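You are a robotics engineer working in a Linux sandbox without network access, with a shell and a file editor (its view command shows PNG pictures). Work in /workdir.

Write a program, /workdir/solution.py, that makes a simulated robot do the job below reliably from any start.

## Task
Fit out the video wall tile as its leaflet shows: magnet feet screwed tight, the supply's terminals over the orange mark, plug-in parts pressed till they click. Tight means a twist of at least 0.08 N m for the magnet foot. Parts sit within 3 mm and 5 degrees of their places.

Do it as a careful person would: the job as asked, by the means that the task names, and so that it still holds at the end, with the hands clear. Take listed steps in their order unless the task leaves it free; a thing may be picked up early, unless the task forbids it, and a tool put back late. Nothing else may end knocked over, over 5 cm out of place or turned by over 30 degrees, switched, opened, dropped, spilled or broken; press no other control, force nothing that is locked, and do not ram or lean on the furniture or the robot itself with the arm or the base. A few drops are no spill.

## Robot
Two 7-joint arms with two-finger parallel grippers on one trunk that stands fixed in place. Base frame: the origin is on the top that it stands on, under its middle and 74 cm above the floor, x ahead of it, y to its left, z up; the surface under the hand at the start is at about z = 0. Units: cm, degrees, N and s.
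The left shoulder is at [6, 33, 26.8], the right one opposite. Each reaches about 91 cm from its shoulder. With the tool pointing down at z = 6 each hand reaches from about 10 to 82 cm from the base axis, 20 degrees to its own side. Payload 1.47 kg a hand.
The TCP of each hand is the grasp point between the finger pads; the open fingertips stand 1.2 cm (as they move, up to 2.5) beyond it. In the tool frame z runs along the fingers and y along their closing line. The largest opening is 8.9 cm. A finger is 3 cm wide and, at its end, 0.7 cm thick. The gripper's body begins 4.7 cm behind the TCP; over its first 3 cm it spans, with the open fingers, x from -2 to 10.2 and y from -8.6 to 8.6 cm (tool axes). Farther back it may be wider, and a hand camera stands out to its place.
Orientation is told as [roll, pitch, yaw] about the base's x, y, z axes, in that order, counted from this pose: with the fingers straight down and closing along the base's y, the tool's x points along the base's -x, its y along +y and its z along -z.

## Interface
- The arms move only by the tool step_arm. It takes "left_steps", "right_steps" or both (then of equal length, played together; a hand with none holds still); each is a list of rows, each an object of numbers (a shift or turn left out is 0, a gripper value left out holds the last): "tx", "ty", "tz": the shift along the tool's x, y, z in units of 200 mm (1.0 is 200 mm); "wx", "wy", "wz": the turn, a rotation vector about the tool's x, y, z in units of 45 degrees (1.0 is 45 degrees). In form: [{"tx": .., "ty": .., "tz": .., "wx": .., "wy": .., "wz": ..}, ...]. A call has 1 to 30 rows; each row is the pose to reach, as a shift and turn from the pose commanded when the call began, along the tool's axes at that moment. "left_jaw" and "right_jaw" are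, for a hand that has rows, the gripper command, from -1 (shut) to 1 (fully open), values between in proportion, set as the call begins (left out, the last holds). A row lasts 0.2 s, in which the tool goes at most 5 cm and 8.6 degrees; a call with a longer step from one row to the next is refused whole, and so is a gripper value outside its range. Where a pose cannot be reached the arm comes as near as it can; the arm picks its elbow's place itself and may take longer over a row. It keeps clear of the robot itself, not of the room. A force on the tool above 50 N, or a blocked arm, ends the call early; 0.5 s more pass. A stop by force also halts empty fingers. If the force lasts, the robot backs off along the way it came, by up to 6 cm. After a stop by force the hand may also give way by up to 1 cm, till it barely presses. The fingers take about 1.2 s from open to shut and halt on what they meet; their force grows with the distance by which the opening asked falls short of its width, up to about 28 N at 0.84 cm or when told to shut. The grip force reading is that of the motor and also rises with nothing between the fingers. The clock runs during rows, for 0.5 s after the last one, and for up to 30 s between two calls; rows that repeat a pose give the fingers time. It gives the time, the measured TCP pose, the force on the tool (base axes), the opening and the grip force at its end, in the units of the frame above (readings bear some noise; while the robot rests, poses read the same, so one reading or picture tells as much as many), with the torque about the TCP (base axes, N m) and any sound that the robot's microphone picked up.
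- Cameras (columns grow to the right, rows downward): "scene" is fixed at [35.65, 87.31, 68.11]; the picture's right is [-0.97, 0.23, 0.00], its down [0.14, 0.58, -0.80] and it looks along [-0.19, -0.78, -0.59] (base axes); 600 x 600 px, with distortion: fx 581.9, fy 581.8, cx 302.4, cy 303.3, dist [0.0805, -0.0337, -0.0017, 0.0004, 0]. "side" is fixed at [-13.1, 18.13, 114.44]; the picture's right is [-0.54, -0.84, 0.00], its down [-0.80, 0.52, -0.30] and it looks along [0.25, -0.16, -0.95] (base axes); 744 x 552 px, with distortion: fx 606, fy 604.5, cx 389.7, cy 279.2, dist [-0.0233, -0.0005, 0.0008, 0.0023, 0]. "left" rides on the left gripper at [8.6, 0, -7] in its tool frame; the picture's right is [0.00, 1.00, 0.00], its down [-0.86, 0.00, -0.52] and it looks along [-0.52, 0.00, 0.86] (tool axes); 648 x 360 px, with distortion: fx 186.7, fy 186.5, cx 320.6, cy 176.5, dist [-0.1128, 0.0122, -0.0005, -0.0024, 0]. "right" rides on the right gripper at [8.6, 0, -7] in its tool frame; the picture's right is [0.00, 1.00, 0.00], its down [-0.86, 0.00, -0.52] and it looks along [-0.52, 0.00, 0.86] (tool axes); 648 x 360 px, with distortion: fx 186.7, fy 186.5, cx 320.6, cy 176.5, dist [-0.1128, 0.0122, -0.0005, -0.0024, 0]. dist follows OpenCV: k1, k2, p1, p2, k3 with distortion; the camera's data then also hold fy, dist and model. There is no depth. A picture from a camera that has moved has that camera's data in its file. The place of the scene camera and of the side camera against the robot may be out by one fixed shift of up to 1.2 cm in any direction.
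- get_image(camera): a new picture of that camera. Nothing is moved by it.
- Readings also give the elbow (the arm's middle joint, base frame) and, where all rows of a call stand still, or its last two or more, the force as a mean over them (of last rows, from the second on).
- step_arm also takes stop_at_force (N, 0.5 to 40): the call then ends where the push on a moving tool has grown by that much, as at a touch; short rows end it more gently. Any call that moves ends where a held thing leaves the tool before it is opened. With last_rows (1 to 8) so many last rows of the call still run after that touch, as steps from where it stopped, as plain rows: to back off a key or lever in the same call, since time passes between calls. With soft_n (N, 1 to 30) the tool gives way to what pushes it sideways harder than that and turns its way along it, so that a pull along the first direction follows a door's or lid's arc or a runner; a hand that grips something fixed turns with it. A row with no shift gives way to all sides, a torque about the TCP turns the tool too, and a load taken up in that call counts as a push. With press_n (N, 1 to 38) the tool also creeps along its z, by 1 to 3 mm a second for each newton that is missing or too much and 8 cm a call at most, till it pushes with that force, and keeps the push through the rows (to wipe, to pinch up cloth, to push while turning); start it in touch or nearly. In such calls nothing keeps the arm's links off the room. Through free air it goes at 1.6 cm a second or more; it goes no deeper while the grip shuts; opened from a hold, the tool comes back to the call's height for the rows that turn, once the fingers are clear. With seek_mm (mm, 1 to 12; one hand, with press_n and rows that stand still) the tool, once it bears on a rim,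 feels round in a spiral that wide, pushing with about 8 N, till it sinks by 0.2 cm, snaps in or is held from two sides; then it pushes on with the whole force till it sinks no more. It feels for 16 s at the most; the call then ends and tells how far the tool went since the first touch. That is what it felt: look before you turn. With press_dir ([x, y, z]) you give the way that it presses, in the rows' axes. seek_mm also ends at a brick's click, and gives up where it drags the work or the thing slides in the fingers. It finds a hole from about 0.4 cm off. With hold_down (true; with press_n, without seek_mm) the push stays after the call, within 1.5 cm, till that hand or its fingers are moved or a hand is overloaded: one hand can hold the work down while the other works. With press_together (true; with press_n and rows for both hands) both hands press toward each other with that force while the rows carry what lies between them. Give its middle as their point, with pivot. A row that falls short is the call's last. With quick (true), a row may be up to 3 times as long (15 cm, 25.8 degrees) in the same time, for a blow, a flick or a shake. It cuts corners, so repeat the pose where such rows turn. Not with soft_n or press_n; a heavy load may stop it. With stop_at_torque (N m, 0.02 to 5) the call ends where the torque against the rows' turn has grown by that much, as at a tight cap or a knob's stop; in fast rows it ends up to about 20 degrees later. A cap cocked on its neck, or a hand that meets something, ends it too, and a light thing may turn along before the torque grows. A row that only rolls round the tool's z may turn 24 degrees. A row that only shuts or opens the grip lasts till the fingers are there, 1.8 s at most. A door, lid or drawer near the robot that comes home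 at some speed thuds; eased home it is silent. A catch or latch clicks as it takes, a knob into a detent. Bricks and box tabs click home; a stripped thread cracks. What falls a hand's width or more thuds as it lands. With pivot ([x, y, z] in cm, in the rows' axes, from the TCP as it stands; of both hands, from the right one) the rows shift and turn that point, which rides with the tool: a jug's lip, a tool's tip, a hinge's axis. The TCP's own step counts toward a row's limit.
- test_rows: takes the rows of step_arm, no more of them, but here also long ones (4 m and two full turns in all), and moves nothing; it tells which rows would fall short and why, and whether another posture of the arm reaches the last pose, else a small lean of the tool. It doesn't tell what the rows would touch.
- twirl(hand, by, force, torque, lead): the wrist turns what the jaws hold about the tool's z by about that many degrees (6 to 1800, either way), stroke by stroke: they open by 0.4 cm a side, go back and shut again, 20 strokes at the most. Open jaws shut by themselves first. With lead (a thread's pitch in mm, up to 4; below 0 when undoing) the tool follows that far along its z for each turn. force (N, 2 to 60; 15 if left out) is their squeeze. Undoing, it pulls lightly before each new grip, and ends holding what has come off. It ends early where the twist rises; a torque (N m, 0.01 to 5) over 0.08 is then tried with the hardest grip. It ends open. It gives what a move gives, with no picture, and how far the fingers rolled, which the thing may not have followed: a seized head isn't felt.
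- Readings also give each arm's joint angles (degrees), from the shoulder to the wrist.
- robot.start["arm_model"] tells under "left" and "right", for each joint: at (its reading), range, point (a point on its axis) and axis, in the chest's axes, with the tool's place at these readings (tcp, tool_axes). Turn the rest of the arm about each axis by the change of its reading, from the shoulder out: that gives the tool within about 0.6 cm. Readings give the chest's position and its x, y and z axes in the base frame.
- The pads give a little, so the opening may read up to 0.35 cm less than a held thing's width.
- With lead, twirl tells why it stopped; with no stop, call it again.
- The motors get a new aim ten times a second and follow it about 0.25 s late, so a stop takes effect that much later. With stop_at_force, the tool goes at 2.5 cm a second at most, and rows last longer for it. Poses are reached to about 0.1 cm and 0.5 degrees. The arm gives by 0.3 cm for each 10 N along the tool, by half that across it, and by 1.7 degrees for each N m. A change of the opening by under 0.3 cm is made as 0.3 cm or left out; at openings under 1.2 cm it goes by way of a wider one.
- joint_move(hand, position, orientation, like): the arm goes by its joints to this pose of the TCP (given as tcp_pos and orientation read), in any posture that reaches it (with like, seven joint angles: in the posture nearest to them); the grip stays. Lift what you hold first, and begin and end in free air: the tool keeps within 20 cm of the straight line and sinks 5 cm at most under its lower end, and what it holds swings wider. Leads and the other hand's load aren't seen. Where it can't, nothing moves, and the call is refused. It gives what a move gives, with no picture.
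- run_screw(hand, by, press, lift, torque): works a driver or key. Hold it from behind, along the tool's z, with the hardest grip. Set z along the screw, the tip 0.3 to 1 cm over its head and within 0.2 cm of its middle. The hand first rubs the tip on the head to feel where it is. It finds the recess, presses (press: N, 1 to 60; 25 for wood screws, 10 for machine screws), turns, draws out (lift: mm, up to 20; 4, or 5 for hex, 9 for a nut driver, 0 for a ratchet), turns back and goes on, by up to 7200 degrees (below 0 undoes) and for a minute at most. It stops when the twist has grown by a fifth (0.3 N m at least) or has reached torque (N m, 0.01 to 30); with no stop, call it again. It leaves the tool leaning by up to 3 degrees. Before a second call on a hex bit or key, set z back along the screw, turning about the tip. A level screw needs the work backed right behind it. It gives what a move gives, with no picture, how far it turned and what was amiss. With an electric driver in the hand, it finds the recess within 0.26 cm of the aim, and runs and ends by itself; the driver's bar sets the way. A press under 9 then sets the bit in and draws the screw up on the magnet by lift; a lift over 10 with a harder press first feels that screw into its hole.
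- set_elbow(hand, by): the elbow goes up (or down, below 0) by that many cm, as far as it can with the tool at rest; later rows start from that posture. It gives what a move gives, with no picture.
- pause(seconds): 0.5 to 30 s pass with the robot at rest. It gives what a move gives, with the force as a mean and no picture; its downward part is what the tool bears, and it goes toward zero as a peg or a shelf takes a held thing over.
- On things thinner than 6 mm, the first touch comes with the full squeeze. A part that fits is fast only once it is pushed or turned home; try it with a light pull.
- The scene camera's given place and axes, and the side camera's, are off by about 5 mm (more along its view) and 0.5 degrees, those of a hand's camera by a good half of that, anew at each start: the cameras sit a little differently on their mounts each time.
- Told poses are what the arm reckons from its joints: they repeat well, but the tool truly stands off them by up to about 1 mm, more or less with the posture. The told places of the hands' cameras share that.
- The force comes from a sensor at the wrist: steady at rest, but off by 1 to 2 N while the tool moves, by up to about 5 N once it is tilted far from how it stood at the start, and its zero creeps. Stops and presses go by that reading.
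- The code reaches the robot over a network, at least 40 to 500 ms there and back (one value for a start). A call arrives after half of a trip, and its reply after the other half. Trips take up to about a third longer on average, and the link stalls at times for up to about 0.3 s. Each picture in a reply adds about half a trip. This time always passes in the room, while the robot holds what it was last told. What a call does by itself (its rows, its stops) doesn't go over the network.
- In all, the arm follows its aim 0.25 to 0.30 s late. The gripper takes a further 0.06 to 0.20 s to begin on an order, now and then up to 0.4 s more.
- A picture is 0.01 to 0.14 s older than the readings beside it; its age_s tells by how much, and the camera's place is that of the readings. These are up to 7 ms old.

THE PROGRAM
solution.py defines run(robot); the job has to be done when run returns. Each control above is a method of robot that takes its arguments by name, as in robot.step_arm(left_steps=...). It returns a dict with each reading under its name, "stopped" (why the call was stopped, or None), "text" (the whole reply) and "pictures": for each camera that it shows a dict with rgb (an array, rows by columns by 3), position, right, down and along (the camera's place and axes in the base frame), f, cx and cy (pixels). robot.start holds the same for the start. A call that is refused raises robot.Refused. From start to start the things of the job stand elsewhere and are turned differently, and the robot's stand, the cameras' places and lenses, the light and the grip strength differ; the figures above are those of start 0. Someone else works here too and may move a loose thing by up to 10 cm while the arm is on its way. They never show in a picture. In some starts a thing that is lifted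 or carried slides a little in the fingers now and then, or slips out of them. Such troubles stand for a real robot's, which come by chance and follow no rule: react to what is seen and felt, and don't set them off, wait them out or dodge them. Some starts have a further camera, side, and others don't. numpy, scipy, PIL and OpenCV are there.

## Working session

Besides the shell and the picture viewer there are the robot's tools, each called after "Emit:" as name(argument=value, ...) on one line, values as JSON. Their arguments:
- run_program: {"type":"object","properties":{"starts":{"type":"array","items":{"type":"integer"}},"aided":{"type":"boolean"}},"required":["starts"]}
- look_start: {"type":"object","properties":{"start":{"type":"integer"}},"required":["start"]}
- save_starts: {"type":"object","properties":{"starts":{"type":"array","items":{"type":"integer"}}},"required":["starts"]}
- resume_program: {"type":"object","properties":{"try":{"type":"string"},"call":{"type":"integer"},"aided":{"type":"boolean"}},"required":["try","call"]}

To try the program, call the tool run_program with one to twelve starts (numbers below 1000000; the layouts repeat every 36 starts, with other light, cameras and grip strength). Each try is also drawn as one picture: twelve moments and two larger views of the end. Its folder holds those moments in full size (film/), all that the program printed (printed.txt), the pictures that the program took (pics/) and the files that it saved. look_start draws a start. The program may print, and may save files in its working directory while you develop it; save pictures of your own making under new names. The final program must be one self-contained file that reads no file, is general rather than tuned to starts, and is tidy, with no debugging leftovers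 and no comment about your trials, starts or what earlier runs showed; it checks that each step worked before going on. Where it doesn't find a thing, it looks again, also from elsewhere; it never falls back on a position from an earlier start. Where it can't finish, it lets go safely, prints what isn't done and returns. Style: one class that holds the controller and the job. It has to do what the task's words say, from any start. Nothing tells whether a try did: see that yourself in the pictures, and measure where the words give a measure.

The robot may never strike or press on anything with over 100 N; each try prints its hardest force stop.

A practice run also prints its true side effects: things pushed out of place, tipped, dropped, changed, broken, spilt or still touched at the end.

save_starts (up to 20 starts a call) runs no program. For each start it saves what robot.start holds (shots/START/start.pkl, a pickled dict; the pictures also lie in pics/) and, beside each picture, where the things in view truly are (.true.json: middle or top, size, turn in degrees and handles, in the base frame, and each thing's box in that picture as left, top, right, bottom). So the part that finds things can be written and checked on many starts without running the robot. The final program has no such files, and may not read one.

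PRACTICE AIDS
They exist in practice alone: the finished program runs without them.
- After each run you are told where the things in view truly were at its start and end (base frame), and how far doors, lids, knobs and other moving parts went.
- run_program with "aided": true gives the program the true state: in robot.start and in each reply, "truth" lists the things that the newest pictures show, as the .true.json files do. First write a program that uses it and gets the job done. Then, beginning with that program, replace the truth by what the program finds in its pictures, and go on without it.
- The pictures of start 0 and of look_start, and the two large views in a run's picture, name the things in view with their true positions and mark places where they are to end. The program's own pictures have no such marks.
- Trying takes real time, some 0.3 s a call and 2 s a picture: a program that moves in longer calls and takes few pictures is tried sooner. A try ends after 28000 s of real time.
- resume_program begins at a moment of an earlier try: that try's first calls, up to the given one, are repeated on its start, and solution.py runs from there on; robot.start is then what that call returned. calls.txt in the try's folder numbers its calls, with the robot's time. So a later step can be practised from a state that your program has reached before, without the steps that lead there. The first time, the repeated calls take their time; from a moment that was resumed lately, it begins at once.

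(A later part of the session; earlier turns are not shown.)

```bash
cd /workdir && cat src/j_hand.py src/l_job.py
```

```text
    # ------------------------------------------------------------------ handling

    def reach(self, way, place):
        """Brings a hand to where it waits before it comes down on a place."""
        goal = place @ way.pose
        if not self.go(way.hand, way.joints, goal @ (LOW_HOVER if self.held[way.hand] else HOVER)):
            raise Setback("there is no free way for the arm")
        if not self.can_glide(way.hand, goal @ pose((0, 0, -3)), goal):
            self.failed[way.hand].append(way.joints)
            self.misses.append(goal)
            raise Setback("the arm cannot come down there")

    def grasp(self, hand, part, grasp, in_hand, anyhow=False):
        """Closes in on a part, stopping at a touch, and shuts the fingers on it. anyhow: another hold will do too."""
        start, goal, opening = self.tool(hand), part.place @ inv(in_hand), self.width(hand)
        self.failed[hand].append(self.joints(hand))
        self.glide(hand, goal @ pose((0, 0, max((inv(goal) @ start)[2, 3], -4.5))))
        if self.glide(hand, goal, 0.35, stop_at_force=5):
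            self.set_jaws(hand, 0)
            as_meant = abs(self.width(hand) - grasp.width + 0.05) < min(0.3, 0.5 * grasp.width)
            if as_meant or anyhow and 0.7 < self.width(hand) < opening - 0.3:
                self.upset += [] if as_meant else [part.kind.name]
                self.loose = [thing for thing in self.loose if thing is not part]
                short = (inv(self.tool(hand)) @ goal)[:3, 3] * (1, 0, 1)
                self.held[hand], part.in_hand, part.width = part, pose(short) @ in_hand, self.width(hand)
                part.centred, part.asked = grasp.use == "fit", 0
                self.failed[hand].pop()
                if part.kind.joint == "screwed" and part.width > 1.7:
                    # Fingers that shut all the way would pinch a slipping foot by its rim and shoot it off.
                    part.asked = part.width - 0.35
                    self.set_jaws(hand, part.asked)
                return
            self.note("width", self.width(hand))
            self.set_jaws(hand, opening)
        self.note("stuck", (inv(goal) @ self.tool(hand))[:3, 3], gap(goal, self.tool(hand))[1], self.force(hand), self.width(hand), self.state["stopped"])
        self.glide(hand, start)
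        self.upset.append(part.kind.name)
        self.misses.append(goal)
        raise Setback("the fingers did not get hold of it")

    def let_go(self, hand, place, opening):
        """Leaves the held part at a place and draws the hand back."""
        part, self.held[hand] = self.held[hand], None
        part.place, part.like, part.traced = place, 2, True
        self.loose.append(part)
        self.set_jaws(hand, opening)
        self.glide(hand, self.tool(hand) @ HOVER, 1.5)

    def tip_foot(self, hand):
        """Leans a foot over as it leaves the table, as far as there is room; gives the tool's pose."""
        blocks = self.obstacles(0, 0) + self.surroundings(self.tool(hand)[:3, 3], self.held[hand])
        options, reached = self.leanings(hand, self.joints(hand), LEANS)
        room = np.minimum.accumulate((reached * self.elbow_room(hand, options, blocks)).reshape(3, -1)).ravel()
        cost = 15 * LEANS[:, 2] + self.strain(options) + np.abs(options - self.joints(hand)).max(1) / 40
        if room.max() > 0.2:
            best = np.where(room > 0.2, cost, np.inf).argmin()
            now, then = self.forward(hand, [self.joints(hand), options[best]])
            self.glide(hand, self.tool(hand) @ inv(now) @ then, 0.4, stop_at_force=9)
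        self.note("tipped", np.degrees(np.arccos((self.tool(hand) @ self.held[hand].in_hand)[2, 2].clip(-1, 1))), self.state["stopped"])
        return self.tool(hand)

    def lift(self, hand):
        """Raises the held part gently, once it is out from under the leaflet; leaves it where it is if it is caught."""
        part, start = self.held[hand], self.tool(hand)
        corners = carry(inv(self.leaflet) @ start @ part.in_hand, part.body.points)
        behind = corners[(corners[:, 0] > -0.5) & (corners[:, 0] > corners[:, 2] / 2 - 0.8), 1]
        if len(behind) and np.abs(behind).min() < 22.5:
            start = pose(self.leaflet[:3, 1] * np.sign(behind[0]) * (23 - np.abs(behind).min()) + (0, 0, 0.15)) @ start
            self.glide(hand, start, 0.2, stop_at_force=5)
        place = start @ part.in_hand
        if part.kind.joint == "screwed" and place[2, 3] < 2 and place[2, 2] > 0.9:
            start = self.tip_foot(hand)
        raised = pose((0, 0, 1.3)) @ start
        self.glide(hand, raised, 0.2, stop_at_force=8)
        if self.state["stopped"] and start[2, 3] < 9:
            self.failed[hand].append(self.joints(hand))
            self.upset.append(part.kind.name)
            self.let_go(hand, start @ part.in_hand, part.width + PLAY[2])
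            raise Setback("it is caught")
        self.glide(hand, raised @ pose((0, 0, -2)), 0.5, stop_at_force=12)

    def take(self, part, way, anyhow):
        """Makes sure from right above that a part is still there, and lifts it."""
        hand = way.hand
        self.set_jaws(hand, way.opening)
        self.reach(way, part.place)
        view = self.see(hand)
        place, support = align(part.body, part.place, [view], (0.3, 0.3, 0, 0, 0, 4 if part.rest.period else 0))
        like = likeness(view, part.body, place, self.ground_things())
        self.note("take", hand, way.grasp.use, way.grasp.width, way.opening, gap(place, part.place), like, support, way.cost)
        if max(like, support - 0.15) < 0.45 - 0.04 * self.setbacks:
            self.upset.append(part.kind.name)
            raise Setback("it is no longer where it was")
        part.place = place
        self.grasp(hand, part, way.grasp, inv(way.pose), anyhow)
        self.lift(hand)

    def ways_down(self, hand, place):
        """The ways to bring a held part to a place."""
        part = self.held[hand]
        return self.approaches(part, place, [Record(width=part.width, cost=0, pose=inv(part.in_hand))], [hand])

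    def put_down(self, hand, first=()):
        """Lays a held part on the open table, in one of some poses if that can be done."""
        part = self.held[hand]
        # A foot is not stood on its thin stud alone, but aslant on stud and rim.
        aslant = part.kind.joint == "screwed" and part.rest.pose[2, 2] > 0.5
        if aslant:
            part.rest, first = part.kind.fallen[1], ()
            self.upset.append(part.kind.name)
        for place in itertools.chain(first, self.free_places(part)):
            place = pose(0.3 * aslant * Z) @ place
            for way in self.ways_down(hand, place)[:1]:
                self.reach(way, place)
                self.glide(hand, pose((0, 0, 2)) @ place @ way.pose)
                self.glide(hand, pose((0, 0, -0.6)) @ place @ way.pose, 0.15, stop_at_force=3)
                return self.let_go(hand, self.tool(hand) @ inv(way.pose), way.opening)
        raise Setback("there is no room to put it down")

    def shove(self, part):
        """Pushes or drags a part that cannot be taken to where it has more room."""
        options = self.shoves(part)
        if not options:
            raise Setback("the fingers have no room to take it or to push it")
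        way, shift = options[0].way, options[0].shift
        hand, start = way.hand, options[0].place @ way.pose
        self.note("shove", hand, way.grasp.use, shift, options[0].cost, start[:3, 2])
        self.set_jaws(hand, 0)
        self.reach(way, options[0].place)
        self.failed[hand].append(way.joints)
        self.misses.append(start)
        self.upset.append(part.kind.name)
        self.phantoms.append((part.kind, middle(part)))
        self.glide(hand, start @ pose((0, 0, -3)))
        dragging = way.grasp.use == "drag"
        if -0.6 < self.touch(hand, start, 1.4, -0.8 * dragging)[2] < 0.35:
            part.like, part.traced, self.sounds = 2, True, ""
            if dragging:
                self.push(hand, 4, self.tool(hand)[2, 3] - 0.3)
            elif self.state["stopped"]:
                self.nudge(hand, 0.15 * Z)
            start = self.tool(hand)
            self.glide(hand, pose(shift) @ start, 0.3, stop_at_force=8)
            part.place = pose((self.tool(hand) - start)[:3, 3] * (1, 1, 0)) @ part.place
            self.glide(hand, pose((0, 0, 0.4) - 0.3 * unit(shift)) @ self.tool(hand))
        else:
            part.like, part.traced = 0.4 * part.score, False
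        self.note("shoved", (self.tool(hand) - start)[:3, 3])
        self.glide(hand, self.tool(hand) @ HOVER, 1.5)

    def hand_over(self, giver, fit):
        """Passes a part to the other hand, which takes it by its top."""
        part, taker = self.held[giver], OTHER[giver]
        self.set_jaws(taker, fit.grasp.width + PLAY[0])
        for option in self.meeting(giver, fit):
            take = option.give @ option.take
            if (self.go(giver, option.giving, option.give) and self.travel(taker, option.taking, take @ STAND_OFF[0])
                    and self.can_glide(taker, take @ STAND_OFF[1], take)):
                break
        else:
            raise Setback("the hands cannot meet")
        views = [self.see(taker)]
        self.glide(taker, take @ STAND_OFF[1])
        views.append(self.see(taker))
        expected = self.tool(giver) @ part.in_hand
        # The joints tell its place better than the pictures do, unless it has slid between the fingers.
        kept, slid = (align(part.kind.body, expected, views, (slack, 0.02, slack, 0, turn, 0), self.tool(giver)[:3, :3],
                            (8, 5, 3, 2, 1.5))[0] for slack, turn in ((0.03, 0.3), (0.3, 5)))
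        distance, angle = gap(slid @ pose(part.kind.body.middle), expected @ pose(part.kind.body.middle))
        part.place = slid if distance > 0.5 or angle > 9 else kept
        self.note("meet", gap(part.place, expected), (inv(self.tool(giver)) @ part.place)[:3, 3] - part.in_hand[:3, 3], option.cost, option.give[:3, 3])
        taken = Record(**{**vars(part), "rest": part.kind.rests[0], "body": part.kind.body})
        self.grasp(taker, taken, fit.grasp, inv(option.take) @ part.in_hand)
        self.held[giver] = None
        self.set_jaws(giver, part.width + PLAY[1])
        self.glide(giver, self.tool(giver) @ pose((0, 0, -9)), 1.5)

    # ------------------------------------------------------------------ the job

    def free_seats(self, made):
        return [seat for seat in made.seats if all(thing.seat is not seat for thing in self.fitted)]

    def tick_off(self, part, seat):
        part.seat, self.setbacks, self.searches, self.failed = seat, 0, 0, {hand: [] for hand in HANDS}
        self.fitted, self.misses = self.fitted + [part], []
        self.loose = [thing for thing in self.loose if thing is not part and self.free_seats(thing.kind)]
        self.log(part.kind.name, "fitted")

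    def move_aside(self, thing):
        """Lays a part down on the open table."""
        part = self.examine(thing)
        plan = self.plan(part, aside=True)
        if plan is None:
            raise Setback(f"the {part.kind.name} cannot be moved aside")
        self.take(part, plan.way, True)
        self.put_down(plan.way.hand, [plan.relay])

    def free_tight_spot(self, made):
        """Moves a part that would be hard to get at once the earlier ones stand on the tile; tells if there was one."""
        earlier = itertools.takewhile(lambda other: other is not made, PARTS)
        besides = [Record(body=other.body, place=self.tile @ seat) for other in earlier for seat in other.seats]
        for thing in self.loose:
            if thing.kind is made and np.abs(carry(inv(self.tile), middle(thing))).max() < 26:
                now, later = (min((way.cost for way in self.approaches(thing, thing.place, made.grasps, HANDS, more)),
                                  default=99) for more in ([], besides))
                if later > now + 3:
                    self.note("tight", now, later)
                    self.move_aside(thing)
                    return True
        return False

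    def make_room(self, part):
        """Leaves a part that cannot be taken till last, moves a neighbour away, or else pushes it into the open."""
        near = [thing for thing in self.others(part) if thing.kind.joint != "screwed"
                and box_distances(carry(part.place, part.body.points), blocks_of([thing])).min() < 3]
        if self.setbacks < len(self.free_seats(part.kind)) - 1 and self.on_bench(middle(part)[None])[0]:
            part.like = 0.52
        elif near and self.setbacks % 3 < 2:
            self.move_aside(near[self.setbacks % len(near)])
        else:
            self.shove(part)
        raise Setback("the fingers had no room to take it")

    def look_for(self, made):
        """Searches the table for a part: by what has changed, and every other time afresh from new places."""
        near, self.slipped_at = self.slipped_at, None
        self.searches = self.searches + 1 if near is None else 1
        self.upset.append(made.name)
        if self.searches % 2:
            self.trace(made, self.tile[:3, 3] if near is None else near)
        else:
            self.survey(SPOTS + self.random.uniform(-7, 7, (len(SPOTS), 2)), made)
        raise Setback("it had to be searched for")

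    def advance(self, made):
        """Fits a part of a kind to one of its free seats, or else does what has to come first."""
        found = [thing for thing in self.loose if thing.kind is made and thing.like > 0]
        if self.slipped_at is not None or not found or self.setbacks % 6 == 5:
            return self.look_for(made)
        part = self.examine(max(found, key=lambda thing: thing.like))
        for seat, turn in itertools.product(self.free_seats(made), made.turns):
            distance, angle = gap(part.place, self.tile @ seat @ turn)
            if distance < 0.9 and angle < 15:
                part.place, self.sounds = self.tile @ seat, ""
                self.secure(part, seat, seen=True)
                return self.tick_off(part, seat)
        plan, rest = self.plan(part), part.rest
        if plan is None or self.setbacks % 6 == 4 and plan.way.cost > 6:
            return self.make_room(part)
        self.take(part, plan.way, plan.relay is not None)
        if plan.relay is not None:
            return self.put_down(plan.way.hand, [plan.relay])
        if plan.fit.hand != plan.way.hand:
            self.hand_over(plan.way.hand, plan.fit)
            if made.body.radius > 3.5 and any(rest is fallen for fallen in made.fallen):
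                return self.put_down(plan.fit.hand)
        self.install(plan.fit.hand)

    def back_off(self, hand):
        """Draws a hand back from what it is near."""
        back = self.tool(hand) @ pose((0, 0, -5))
        now, then = self.clearance(hand, np.vstack([self.joints(hand), self.inverse(hand, back, [self.joints(hand)])[0]]),
                                   self.obstacles())
        if self.held[hand] and back[2, 2] < -0.65 and now < 1.5:
            self.lift(hand)
        elif now < min(1.5, then):
            self.glide(hand, back, 0.5, stop_at_force=12)
        self.sidestep(hand)

    def sidestep(self, hand):
        """Moves a hand level and away from the robot, where it is so near that its travels may be refused."""
        shifts = [np.zeros(3)] + [rot("z", yaw) @ (4 * X) for yaw in range(0, 360, 30)]
        tools = np.array([pose(shift) @ self.tool(hand) for shift in shifts])
        joints, reached = self.inverse(hand, tools, [self.joints(hand)] * len(tools))
        own = self.robot_clearance(hand, joints)
        room = self.room_clearance(hand, joints, self.obstacles(0, 3.6) + blocks_of(self.holders + self.fitted + self.loose))
        gain = np.where(reached & (room > min(room[0], 1) - 0.1), own - own[0], 0)
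        if own[0] < 4 and gain.max() > 1:
            self.note("sidestep", hand, own[0], gain.max())
            self.glide(hand, tools[gain.argmax()], 0.5, stop_at_force=8)

    def recover(self):
        """Frees the hands, and lays down what they hold."""
        for hand in sorted(HANDS, key=lambda hand: bool(self.held[hand])):
            self.back_off(hand)
        for hand in HANDS:
            if self.held[hand]:
                self.put_down(hand)

    def persist(self, step, made, done, tries):
        """Repeats a step for a kind of part till it is done, and begins anew after each setback."""
        self.setbacks = 0
        for _ in range(2 * tries * len(made.seats)):
            try:
                self.recover()
                if done(step(made)):
                    return True
            except (Setback, self.robot.Refused) as setback:
                self.log(f"{made.name}: {setback}")
                self.setbacks += 1
            if self.setbacks >= tries:
                break
        return False

    def withdraw(self):
        """Leaves the hands empty and clear of the work."""
        for _ in range(3):
            try:
                self.recover()
                break
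            except (Setback, self.robot.Refused) as setback:
                self.log(setback)
        for hand in HANDS:
            if self.held[hand]:
                self.glide(hand, pose((0, 0, -14)) @ self.tool(hand), 0.5, stop_at_force=4)
                self.let_go(hand, self.tool(hand), self.width(hand) + PLAY[0])
            self.go(hand, self.homes[hand][0])

    def run(self):
        try:
            self.find_tile()
            self.survey(SPOTS)
            self.calibrate_both()
            for made in PARTS:
                self.persist(self.free_tight_spot, made, lambda moved: not moved, 4)
            for made in PARTS:
                if not self.persist(self.advance, made, lambda _: not self.free_seats(made), 30):
                    raise Setback(f"gave up on the {made.name}")
        except (Setback, self.robot.Refused) as setback:
            self.log(setback)
        self.withdraw()
        missing = [f"{made.name} ({len(self.free_seats(made))})" for made in PARTS if self.free_seats(made)]
        self.log("not fitted: " + ", ".join(missing) if missing else "the tile is fitted out")


def run(robot):
    TileFitter(robot).run()
```

```bash
cd /workdir && cat src/k_fit.py src/g_look.py
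```

```text
    # ------------------------------------------------------------------ fitting

    def nudge(self, hand, shift):
        """Shifts the pose that a hand is told to keep; under load the hand itself goes less far."""
        step = np.array(shift) @ self.tool(hand)[:3, :3] / 20
        return self.call("step_arm", **{hand + "_steps": [dict(zip(("tx", "ty", "tz"), map(float, step)))]})

    def touch(self, hand, goal, high, low):
        """Feels downward from one height over a tool pose to another; gives where from that pose the tool stopped."""
        under = goal[2, 3] + high - self.tool(hand)[2, 3]
        if under > 0:
            self.nudge(hand, (0, 0, under + 0.2))
        self.glide(hand, pose((0, 0, high + 0.15)) @ goal, 1, **({"stop_at_force": 8} if under < -1 else {}))
        if not self.state["stopped"]:
            self.glide(hand, pose((0, 0, high)) @ goal, 1)
            self.unloaded = self.force(hand)
            self.glide(hand, pose((0, 0, low)) @ goal, 0.1, stop_at_force=3)
        return self.tool(hand)[:3, 3] - goal[:3, 3]

    def push(self, hand, most, lowest=0.0, firm=0.8):
        """Pushes down ever harder till something clicks or the tool is down at a height.

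        The tool gives way to the sides, and is drawn back to where it began the more the firmer it is to be.
        """
        start = self.tool(hand)[:3, 3]
        for _ in range(int(most / 1.5)):
            felt, place = self.force(hand) - self.unloaded, self.tool(hand)[:3, 3]
            if self.clicked() or felt[2] > most - 1 or place[2] < lowest:
                break
            aside = 0.022 * felt + firm * (start - place)
            if self.nudge(hand, (*aside[:2], -np.clip(0.03 * (most - felt[2]), 0.05, 0.2)))["stopped"]:
                break
        self.note("push", felt, self.sounds, self.tool(hand)[2, 3] - lowest, (place - start)[:2], _) if most > 15 else None

    def clicked(self):
        return "snap" in self.sounds

    def ease_off(self, hand):
        self.nudge(hand, (self.force(hand) - self.unloaded) * (0.015, 0.015, 0.035))

    def sight(self, hand, seat):
        """Measures the held part and its socket in one picture.

        Gives the tool's pose with the part on its seat, and the line of sight, along which the picture tells little.
        """
        part, view = self.held[hand], self.see(hand)
        held = view.tool @ part.in_hand
        ray = unit(carry(held, part.body.middle) - view.camera[:3, 3])
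        across = axes(np.cross(view.tool[:3, 1], ray), ray)
        (place, level_fit), (turned, turned_fit) = (
            align(part.body, held, [view], (0.15, 0.02, 0, 0, turn, 0), across, (6, 4, 3, 2, 1.5)) for turn in (0, 4))
        self.note("in hand", ((carry(place, part.body.middle) - carry(held, part.body.middle)) @ across)[:2],
                  Rotation.from_matrix(turned[:3, :3] @ held[:3, :3].T).as_rotvec(degrees=True) @ across[:, 1], level_fit, turned_fit)
        if gap(turned, held)[1] > 11 + self.setbacks and turned_fit > level_fit:
            part.in_hand, part.centred = inv(view.tool) @ turned, False
            raise Setback("it has turned in the fingers")
        part.in_hand = inv(view.tool) @ place
        view.screens += [(thing.body, thing.place) for thing in self.fitted] + [(part.body, place)]
        tile = align(TILE, self.tile, [view], (0.15, 0.15, 0.05, 0.1, 0.1, 0.3))[0]
        socket = around(TILE, seat[:3, 3], part.body.radius + 1.8)
        tile = align(socket, tile, [view], (0.1, 0.1, 0, 0, 0, 0), reaches=(3, 2, 1.5))[0]
        spot = pose((tile @ seat)[:3, 3], (self.tile @ seat)[:3, :3])
        return min(spot @ part.kind.turns @ inv(part.in_hand), key=lambda tool: gap(tool, view.tool)[1]), ray

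    def enter(self, hand, seat, seated, ray):
        """Touches the socket's rim to learn how low the part hangs, then probes till it sinks in or the socket yields."""
        made = self.held[hand].kind
        lowest = -np.clip(made.rim, 0.6, 0.8)
        lower = self.touch(hand, seated @ pose((0, 0.45, 0)), made.rim + 0.9, made.rim + lowest - 0.1)[2] - made.rim
        self.note("rim", lower)
        if not (lowest < lower < 0.6 or self.clicked()):
            if lower > 0 and len(self.free_seats(made)) > 1:
                self.loose += [thing for thing in self.in_seats(made) if thing.seat is seat]
            raise Setback("it does not meet its socket")
        seated = pose(lower * ray / ray[2]) @ seated
        spots = np.array(list(itertools.product(np.arange(-20, 21) / 50, np.arange(-12, 13) / 50, [0])))
        chances = np.exp(-np.linalg.norm(spots / (0.12, 0.07, 1), axis=1))
        spots = spots @ axes(np.cross(seated[:3, 1], Z), Z).T
        level, depth = made.rim, 0.15 if made.joint == "screwed" else 0.3
        for _ in range(14):
            if self.clicked():
                return self.tool(hand)
            aim = spots[chances.argmax()]
            touched = self.touch(hand, pose(aim) @ seated, made.rim + 0.3, -0.1)[2]
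            if touched > made.rim + 0.35 and not self.clicked():
                raise Setback("it has slid in the fingers")
            if made.joint != "screwed" and touched > level - depth:
                self.push(hand, 11, firm=0)
            reached = self.tool(hand)[:3, 3] - seated[:3, 3]
            self.note("probe", aim @ seated[:3, :2], reached @ seated[:3, :2], made.rim - touched, made.rim - reached[2])
            if reached[2] < level - depth or touched - reached[2] > 0.1:
                return pose(reached * (1, 1, 0)) @ seated
            # Each push may slide the part a little way up between the fingers.
            level = min(level, reached[2] + 0.12)
            self.ease_off(hand)
            for tried, width in ((reached, 0.08), (aim, 0.03)):
                chances *= 1 - 0.97 * np.exp(-(np.linalg.norm((spots - tried)[:, :2], axis=1) / width) ** 4)
        raise Setback("it does not go into its socket")

    def screw(self, hand):
        """Turns a foot till it is tight; tells whether it is, and whether it went in all the way in this go."""
        part, self.held[hand], start, turned = self.held[hand], None, self.tool(hand), 0
        flipped, elbow = abs(self.joints(hand)[4]) > 90, self.state[hand + "_elbow"][2]
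        while True:
            reply = self.call("twirl", hand=hand, by=330 if flipped else 750, force=15, torque=0.12, lead=0.7)
            rolled, reason = reply.get("fingers rolled", 0), reply["stopped"] or ""
            turned += rolled
            self.note("twirl", rolled, reason, self.joints(hand).round(), self.state[hand + "_elbow"][2], self.tool(hand)[:3, 3] - start[:3, 3]) if flipped else None
            if reason and "no room" not in reason or rolled < 30 or turned > 3500:
                break
            if flipped:
                # The strokes raise the elbow till the wrist has no room left.
                self.call("set_elbow", hand=hand, by=elbow - self.state[hand + "_elbow"][2])
                self.note("elbow", self.joints(hand).round(), self.state[hand + "_elbow"][2], self.tool(hand)[:3, 3] - start[:3, 3], self.state["stopped"], self.force(hand))
            self.glide(hand, pose(start[:3, 3] - (0, 0, 0.07 * min(turned / 360, 6)), self.tool(hand)[:3, :3]), 0.2)
        self.note("turned", turned, reply["stopped"], self.sounds)
        self.held[hand], part.tight = part, "twist" in reason
        return part.tight and turned > 1500

    def drive(self, hand, seat, seated, opening):
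        """Screws or pushes a part into the socket that it has entered and lets go; tells whether it is surely fast."""
        part = self.held[hand]
        if part.kind.joint == "screwed":
            fast = part.centred and self.screw(hand)
        else:
            self.push(hand, 38 if part.kind.joint == "plugged" else 24, seated[2, 3] - 0.15)
            fast = self.clicked()
            self.ease_off(hand)
        self.note("at", self.tool(hand)[:3, 3] - seated[:3, 3])
        part.closing = self.tool(hand)[:3, 1]
        self.let_go(hand, self.tile @ seat, opening)
        return fast

    def press_home(self, part):
        """Feels with the shut fingertips how far a part stands above its seat, and presses on it if it does.

        Gives the height that is left: 0 once the part is home, None if it is not in its socket.
        """
        top, height = 9 - cast(part.body, (0, 0, 9), np.array([(0, 0, 8)]))[1][0], None
        for may_press in (part.kind.joint != "screwed", True, False):
            way = min(self.approaches(part, part.place, grasps("press", 0, (0, 0, top - 0.15))), default=None,
                      key=lambda way: way.cost + max(85 - way.joints[3], 0) / 10 + 4 * self.failures_near(way.hand, way.joints)
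                      + np.abs(way.joints - self.joints(way.hand)).max() / 60)
            if way is None:
                break
            hand, home = way.hand, part.place @ way.pose
            self.set_jaws(hand, 0)
            self.reach(way, part.place)
            height = self.touch(hand, home, part.kind.rim + 0.6, -0.4)[2]
            self.note("top", hand, height)
            proud = 0.17 < height < part.kind.rim + 0.3
            if proud and may_press:
                self.push(hand, 46 if part.kind.joint == "plugged" else 25, home[2, 3] - 0.3)
                self.ease_off(hand)
            self.glide(hand, home @ HOVER, 1.5)
            if abs(height) <= 0.17 or self.clicked():
                return 0
            if not (proud and may_press):
                return height if proud else None
            self.failed[hand].append(way.joints)
        return height

    def secure(self, part, seat, seen=False):
        """Brings home a part that stands in a seat: by its top, or with a fresh grip across the last, which rights it.

        If neither helps, the part is taken out again. seen: a picture has just shown it in its seat.
        """
        for last in (False, False, True):
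            height = self.press_home(part)
            if height == 0 and part.kind.joint == "plugged" and not (seen or self.clicked()):
                self.upset.append(part.kind.name)
                raise Setback("it is down, but no click was heard")
            if height == 0 and getattr(part, "tight", part.kind.joint != "screwed"):
                return
            self.upset.append(part.kind.name)
            ways = self.approaches(part, part.place, [grasp for grasp in part.kind.grasps if grasp.use == "fit"])
            if height is None or not ways:
                raise Setback("it is not in its seat")
            way = min(ways, key=lambda way: way.cost + 8 * abs((part.place @ way.pose)[:3, 1] @ getattr(part, "closing", Z)))
            self.set_jaws(way.hand, way.opening)
            self.reach(way, part.place)
            seated, part.place = part.place @ way.pose, pose((0, 0, height)) @ part.place
            self.grasp(way.hand, part, way.grasp, inv(way.pose))
            if last:
                self.lift(way.hand)
                raise Setback("it does not go home")
            if self.drive(way.hand, seat, seated, way.opening):
                return

    def insert(self, hand):
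        """Brings a held part into the mouth of a socket.

        Gives the seat, the tool's pose with the part on it, and an opening that there is room for.
        """
        made, there = self.held[hand].kind, blocks_of(thing for thing in self.loose if thing.like > 0.6)
        options = [(way.cost + 20 * (box_distances(carry(self.tile @ seat, made.body.middle), there) < 0.3), seat, way)
                   for seat in self.free_seats(made) for way in self.ways_down(hand, self.tile @ seat)]
        if not options:
            raise Setback("it cannot be fitted as it is held")
        _, seat, way = min(options, key=lambda option: option[0])
        self.reach(way, self.tile @ seat)
        self.failed[hand].append(way.joints)
        self.glide(hand, pose((0, 0, 3.5)) @ self.tile @ seat @ way.pose)
        self.sounds = ""
        seated = self.enter(hand, seat, *self.sight(hand, seat))
        self.failed[hand].pop()
        return seat, seated, way.opening

    def install(self, hand):
        """Sets a held part into a seat and makes sure that it is fast there. A well-held foot is tried several times."""
        part = self.held[hand]
        for again in (part.kind.joint == "screwed",) * 3 + (False,):
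            try:
                seat, seated, opening = self.insert(hand)
                break
            except Setback as setback:
                if not (again and self.held[hand] and part.centred):
                    raise
                self.log(f"{part.kind.name}: {setback}")
                self.back_off(hand)
        if not self.drive(hand, seat, seated, opening):
            self.secure(part, seat)
        self.tick_off(part, seat)

    # ------------------------------------------------------------------ looking

    def read_camera(self, hand):
        picture = self.robot.get_image(camera=hand)["pictures"][hand]
        optics = dict(focal=np.array([picture["f"], picture["fy"]]), centre=np.array([picture["cx"], picture["cy"]]),
                      lens=picture["dist"], size=np.array(picture["rgb"].shape[1::-1]))
        return Record(optics=optics, mount=MOUNT, gain=np.ones(3), frames=[], table=[])

    def viewpoint(self, hand, joints, other, tool=None):
        """A hand camera's place and what hides things from it, with the arms in the given postures."""
        tool, width = (self.forward(hand, joints)[0], OPEN) if tool is None else (tool, self.width(hand))
        own, own_radii, links = self.arm_spheres(hand, joints, OPEN)
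        far, far_radii, far_links = self.arm_spheres(OTHER[hand], other, OPEN)
        beyond_fingers = (far_links < 7) | (far_radii > 2.2)
        balls = np.vstack([np.c_[own[0], own_radii][links < 6], np.c_[far[0], far_radii][beyond_fingers], TRUNK])
        screens = [(gripper_shape(width), tool),
                   (gripper_shape(self.width(OTHER[hand])), self.forward(OTHER[hand], other)[0])]
        if self.leaflet is not None:
            screens.append((LEAFLET, self.leaflet @ LEAFLET_LEAN))
        return Record(hand=hand, joints=joints, other=other, tool=tool, camera=tool @ self.cameras[hand].mount, screens=screens,
                      balls=balls, **self.cameras[hand].optics)

    def take_picture(self, hand):
        self.call("pause", seconds=0.5)
        return self.robot.get_image(camera=hand)["pictures"][hand]["rgb"]

    def see(self, hand):
        rgb = cv2.GaussianBlur(np.float32(self.take_picture(hand)), (0, 0), 0.5)
        if self.width(hand) > OPEN - 0.05 and len(self.cameras[hand].frames) < 8:
            self.calibrate(hand, rgb)
        view = self.viewpoint(hand, self.joints(hand), self.joints(OTHER[hand]), self.tool(hand))
        view.rgb, view.tones = rgb, self.develop(hand, rgb)
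        return view

    def see_again(self, old):
        """A picture with both arms as they stood for an earlier one, which is developed anew to match it; or None."""
        if not self.go(old.hand, old.joints, old.tool, old.other):
            return None
        self.set_jaws(old.hand, OPEN)
        view = self.see(old.hand)
        old.camera, old.tones = old.tool @ self.cameras[old.hand].mount, self.develop(old.hand, old.rgb)
        return view

    def develop(self, hand, rgb):
        """A picture's tones, exposed so that the table has its usual brightness."""
        rgb = rgb * np.float32(self.cameras[hand].gain)
        some = rgb[10:290:4, 80:570:4].reshape(-1, 3)
        table = some[is_table(tone(some))]
        return tone(rgb * (sum(PALETTE["table"]) / np.percentile(table.sum(1), 60) if len(table) > 400 else 1))

    def calibrate(self, hand, rgb):
        """Takes a camera's colour balance from the table and its seat on the hand from the open fingers."""
        camera = self.cameras[hand]
        camera.frames.append(rgb)
        middle = rgb[20:190:3, 150:500:3].reshape(-1, 3)
        camera.table += list(middle[is_table(tone(middle))])
        if len(camera.table) > 200:
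            camera.gain = PALETTE["table"] / np.median(camera.table, axis=0)
        view = self.viewpoint(hand, self.joints(hand), self.joints(OTHER[hand]), np.eye(4))
        view.camera, view.screens, view.balls = MOUNT, [], np.zeros((0, 4))
        view.tones = tone(np.mean(camera.frames, axis=0) * camera.gain)
        pads, support = align(OPEN_PADS, np.eye(4), [view], (0.3, 0.3, 0.3, 0, 0, 0),
                              reaches=(12, 8, 5, 3, 2, 1.5))
        if support > 0.7:
            camera.mount = inv(pads) @ MOUNT

    def calibrate_both(self):
        """Lets a camera that has hardly been used look at the table, so that it is calibrated before it guides a grasp."""
        for hand, camera in self.cameras.items():
            views = []
            for side in (1, 0.6, 1.2, 0.8, 0.4):
                if len(camera.frames) < 2 or camera.mount is MOUNT:
                    views += filter(None, [self.look_at((32, side * self.arms[hand].points[0, 1], 0), 30, [hand], views)])

    def look_at(self, point, distance, hands=HANDS, unlike=()):
        """A picture of a point from as steeply above as can be; with unlike, from another side than those views."""
        point, options = np.array(point, float), []
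        back = pose(-carry(MOUNT, distance * unit((0, -0.36, 1))))
        tools = np.array([pose(point, rot("z", yaw) @ rot("x", roll) @ rot("y", -lean) @ DOWN) @ back
                          for yaw in range(0, 360, 30)
                          for lean, roll in ((-8, 0), (10, 0), (28, 0), (-28, 0), (0, 25), (0, -25))])
        sights = unit((tools @ MOUNT)[:, :3, 3] - point)
        slant = np.degrees(np.arccos(sights[:, 2])) / 15
        for view in unlike:
            apart = np.degrees(np.arccos(np.clip(sights @ unit(view.camera[:3, 3] - point), -1, 1)))
            slant += np.maximum(35 - apart, 0) / 5
        for hand in hands:
            joints, reached = self.postures(hand, tools)
            room = np.minimum(self.room_clearance(hand, joints, self.obstacles(), OPEN),
                              self.best_clearance(hand, joints, OPEN))
            cost = slant + self.strain(joints) + np.abs(joints - self.joints(hand)).max(1) / 150
            cost += 4 * self.failures_near(hand, joints) + np.maximum(3 - room, 0)
            cost += (not self.waits_at(OTHER[hand])) + (self.arm_clearance(hand, joints, self.homes[OTHER[hand]][0]) < 6)
            options += [(cost[index], hand, joints[index]) for index in np.flatnonzero(reached & (room > 1.5))]
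        around = point + [(0, 0, 0), (1.5, 0, 0), (-1.5, 0, 0), (0, 1.5, 0), (0, -1.5, 0)]
        options = [(cost + 3 * (~shown).sum(), hand, joints)
                   for cost, hand, joints in sorted(options, key=lambda option: option[0])[:40]
                   for shown in [visible(self.viewpoint(hand, joints, self.homes[OTHER[hand]][1]), around)] if shown[0]]
        for _, hand, joints in sorted(options, key=lambda option: option[0])[:20]:
            if self.go(hand, joints):
                if self.width(hand) < OPEN - 0.05:
                    self.set_jaws(hand, OPEN)
                return self.see(hand)
        return None
```

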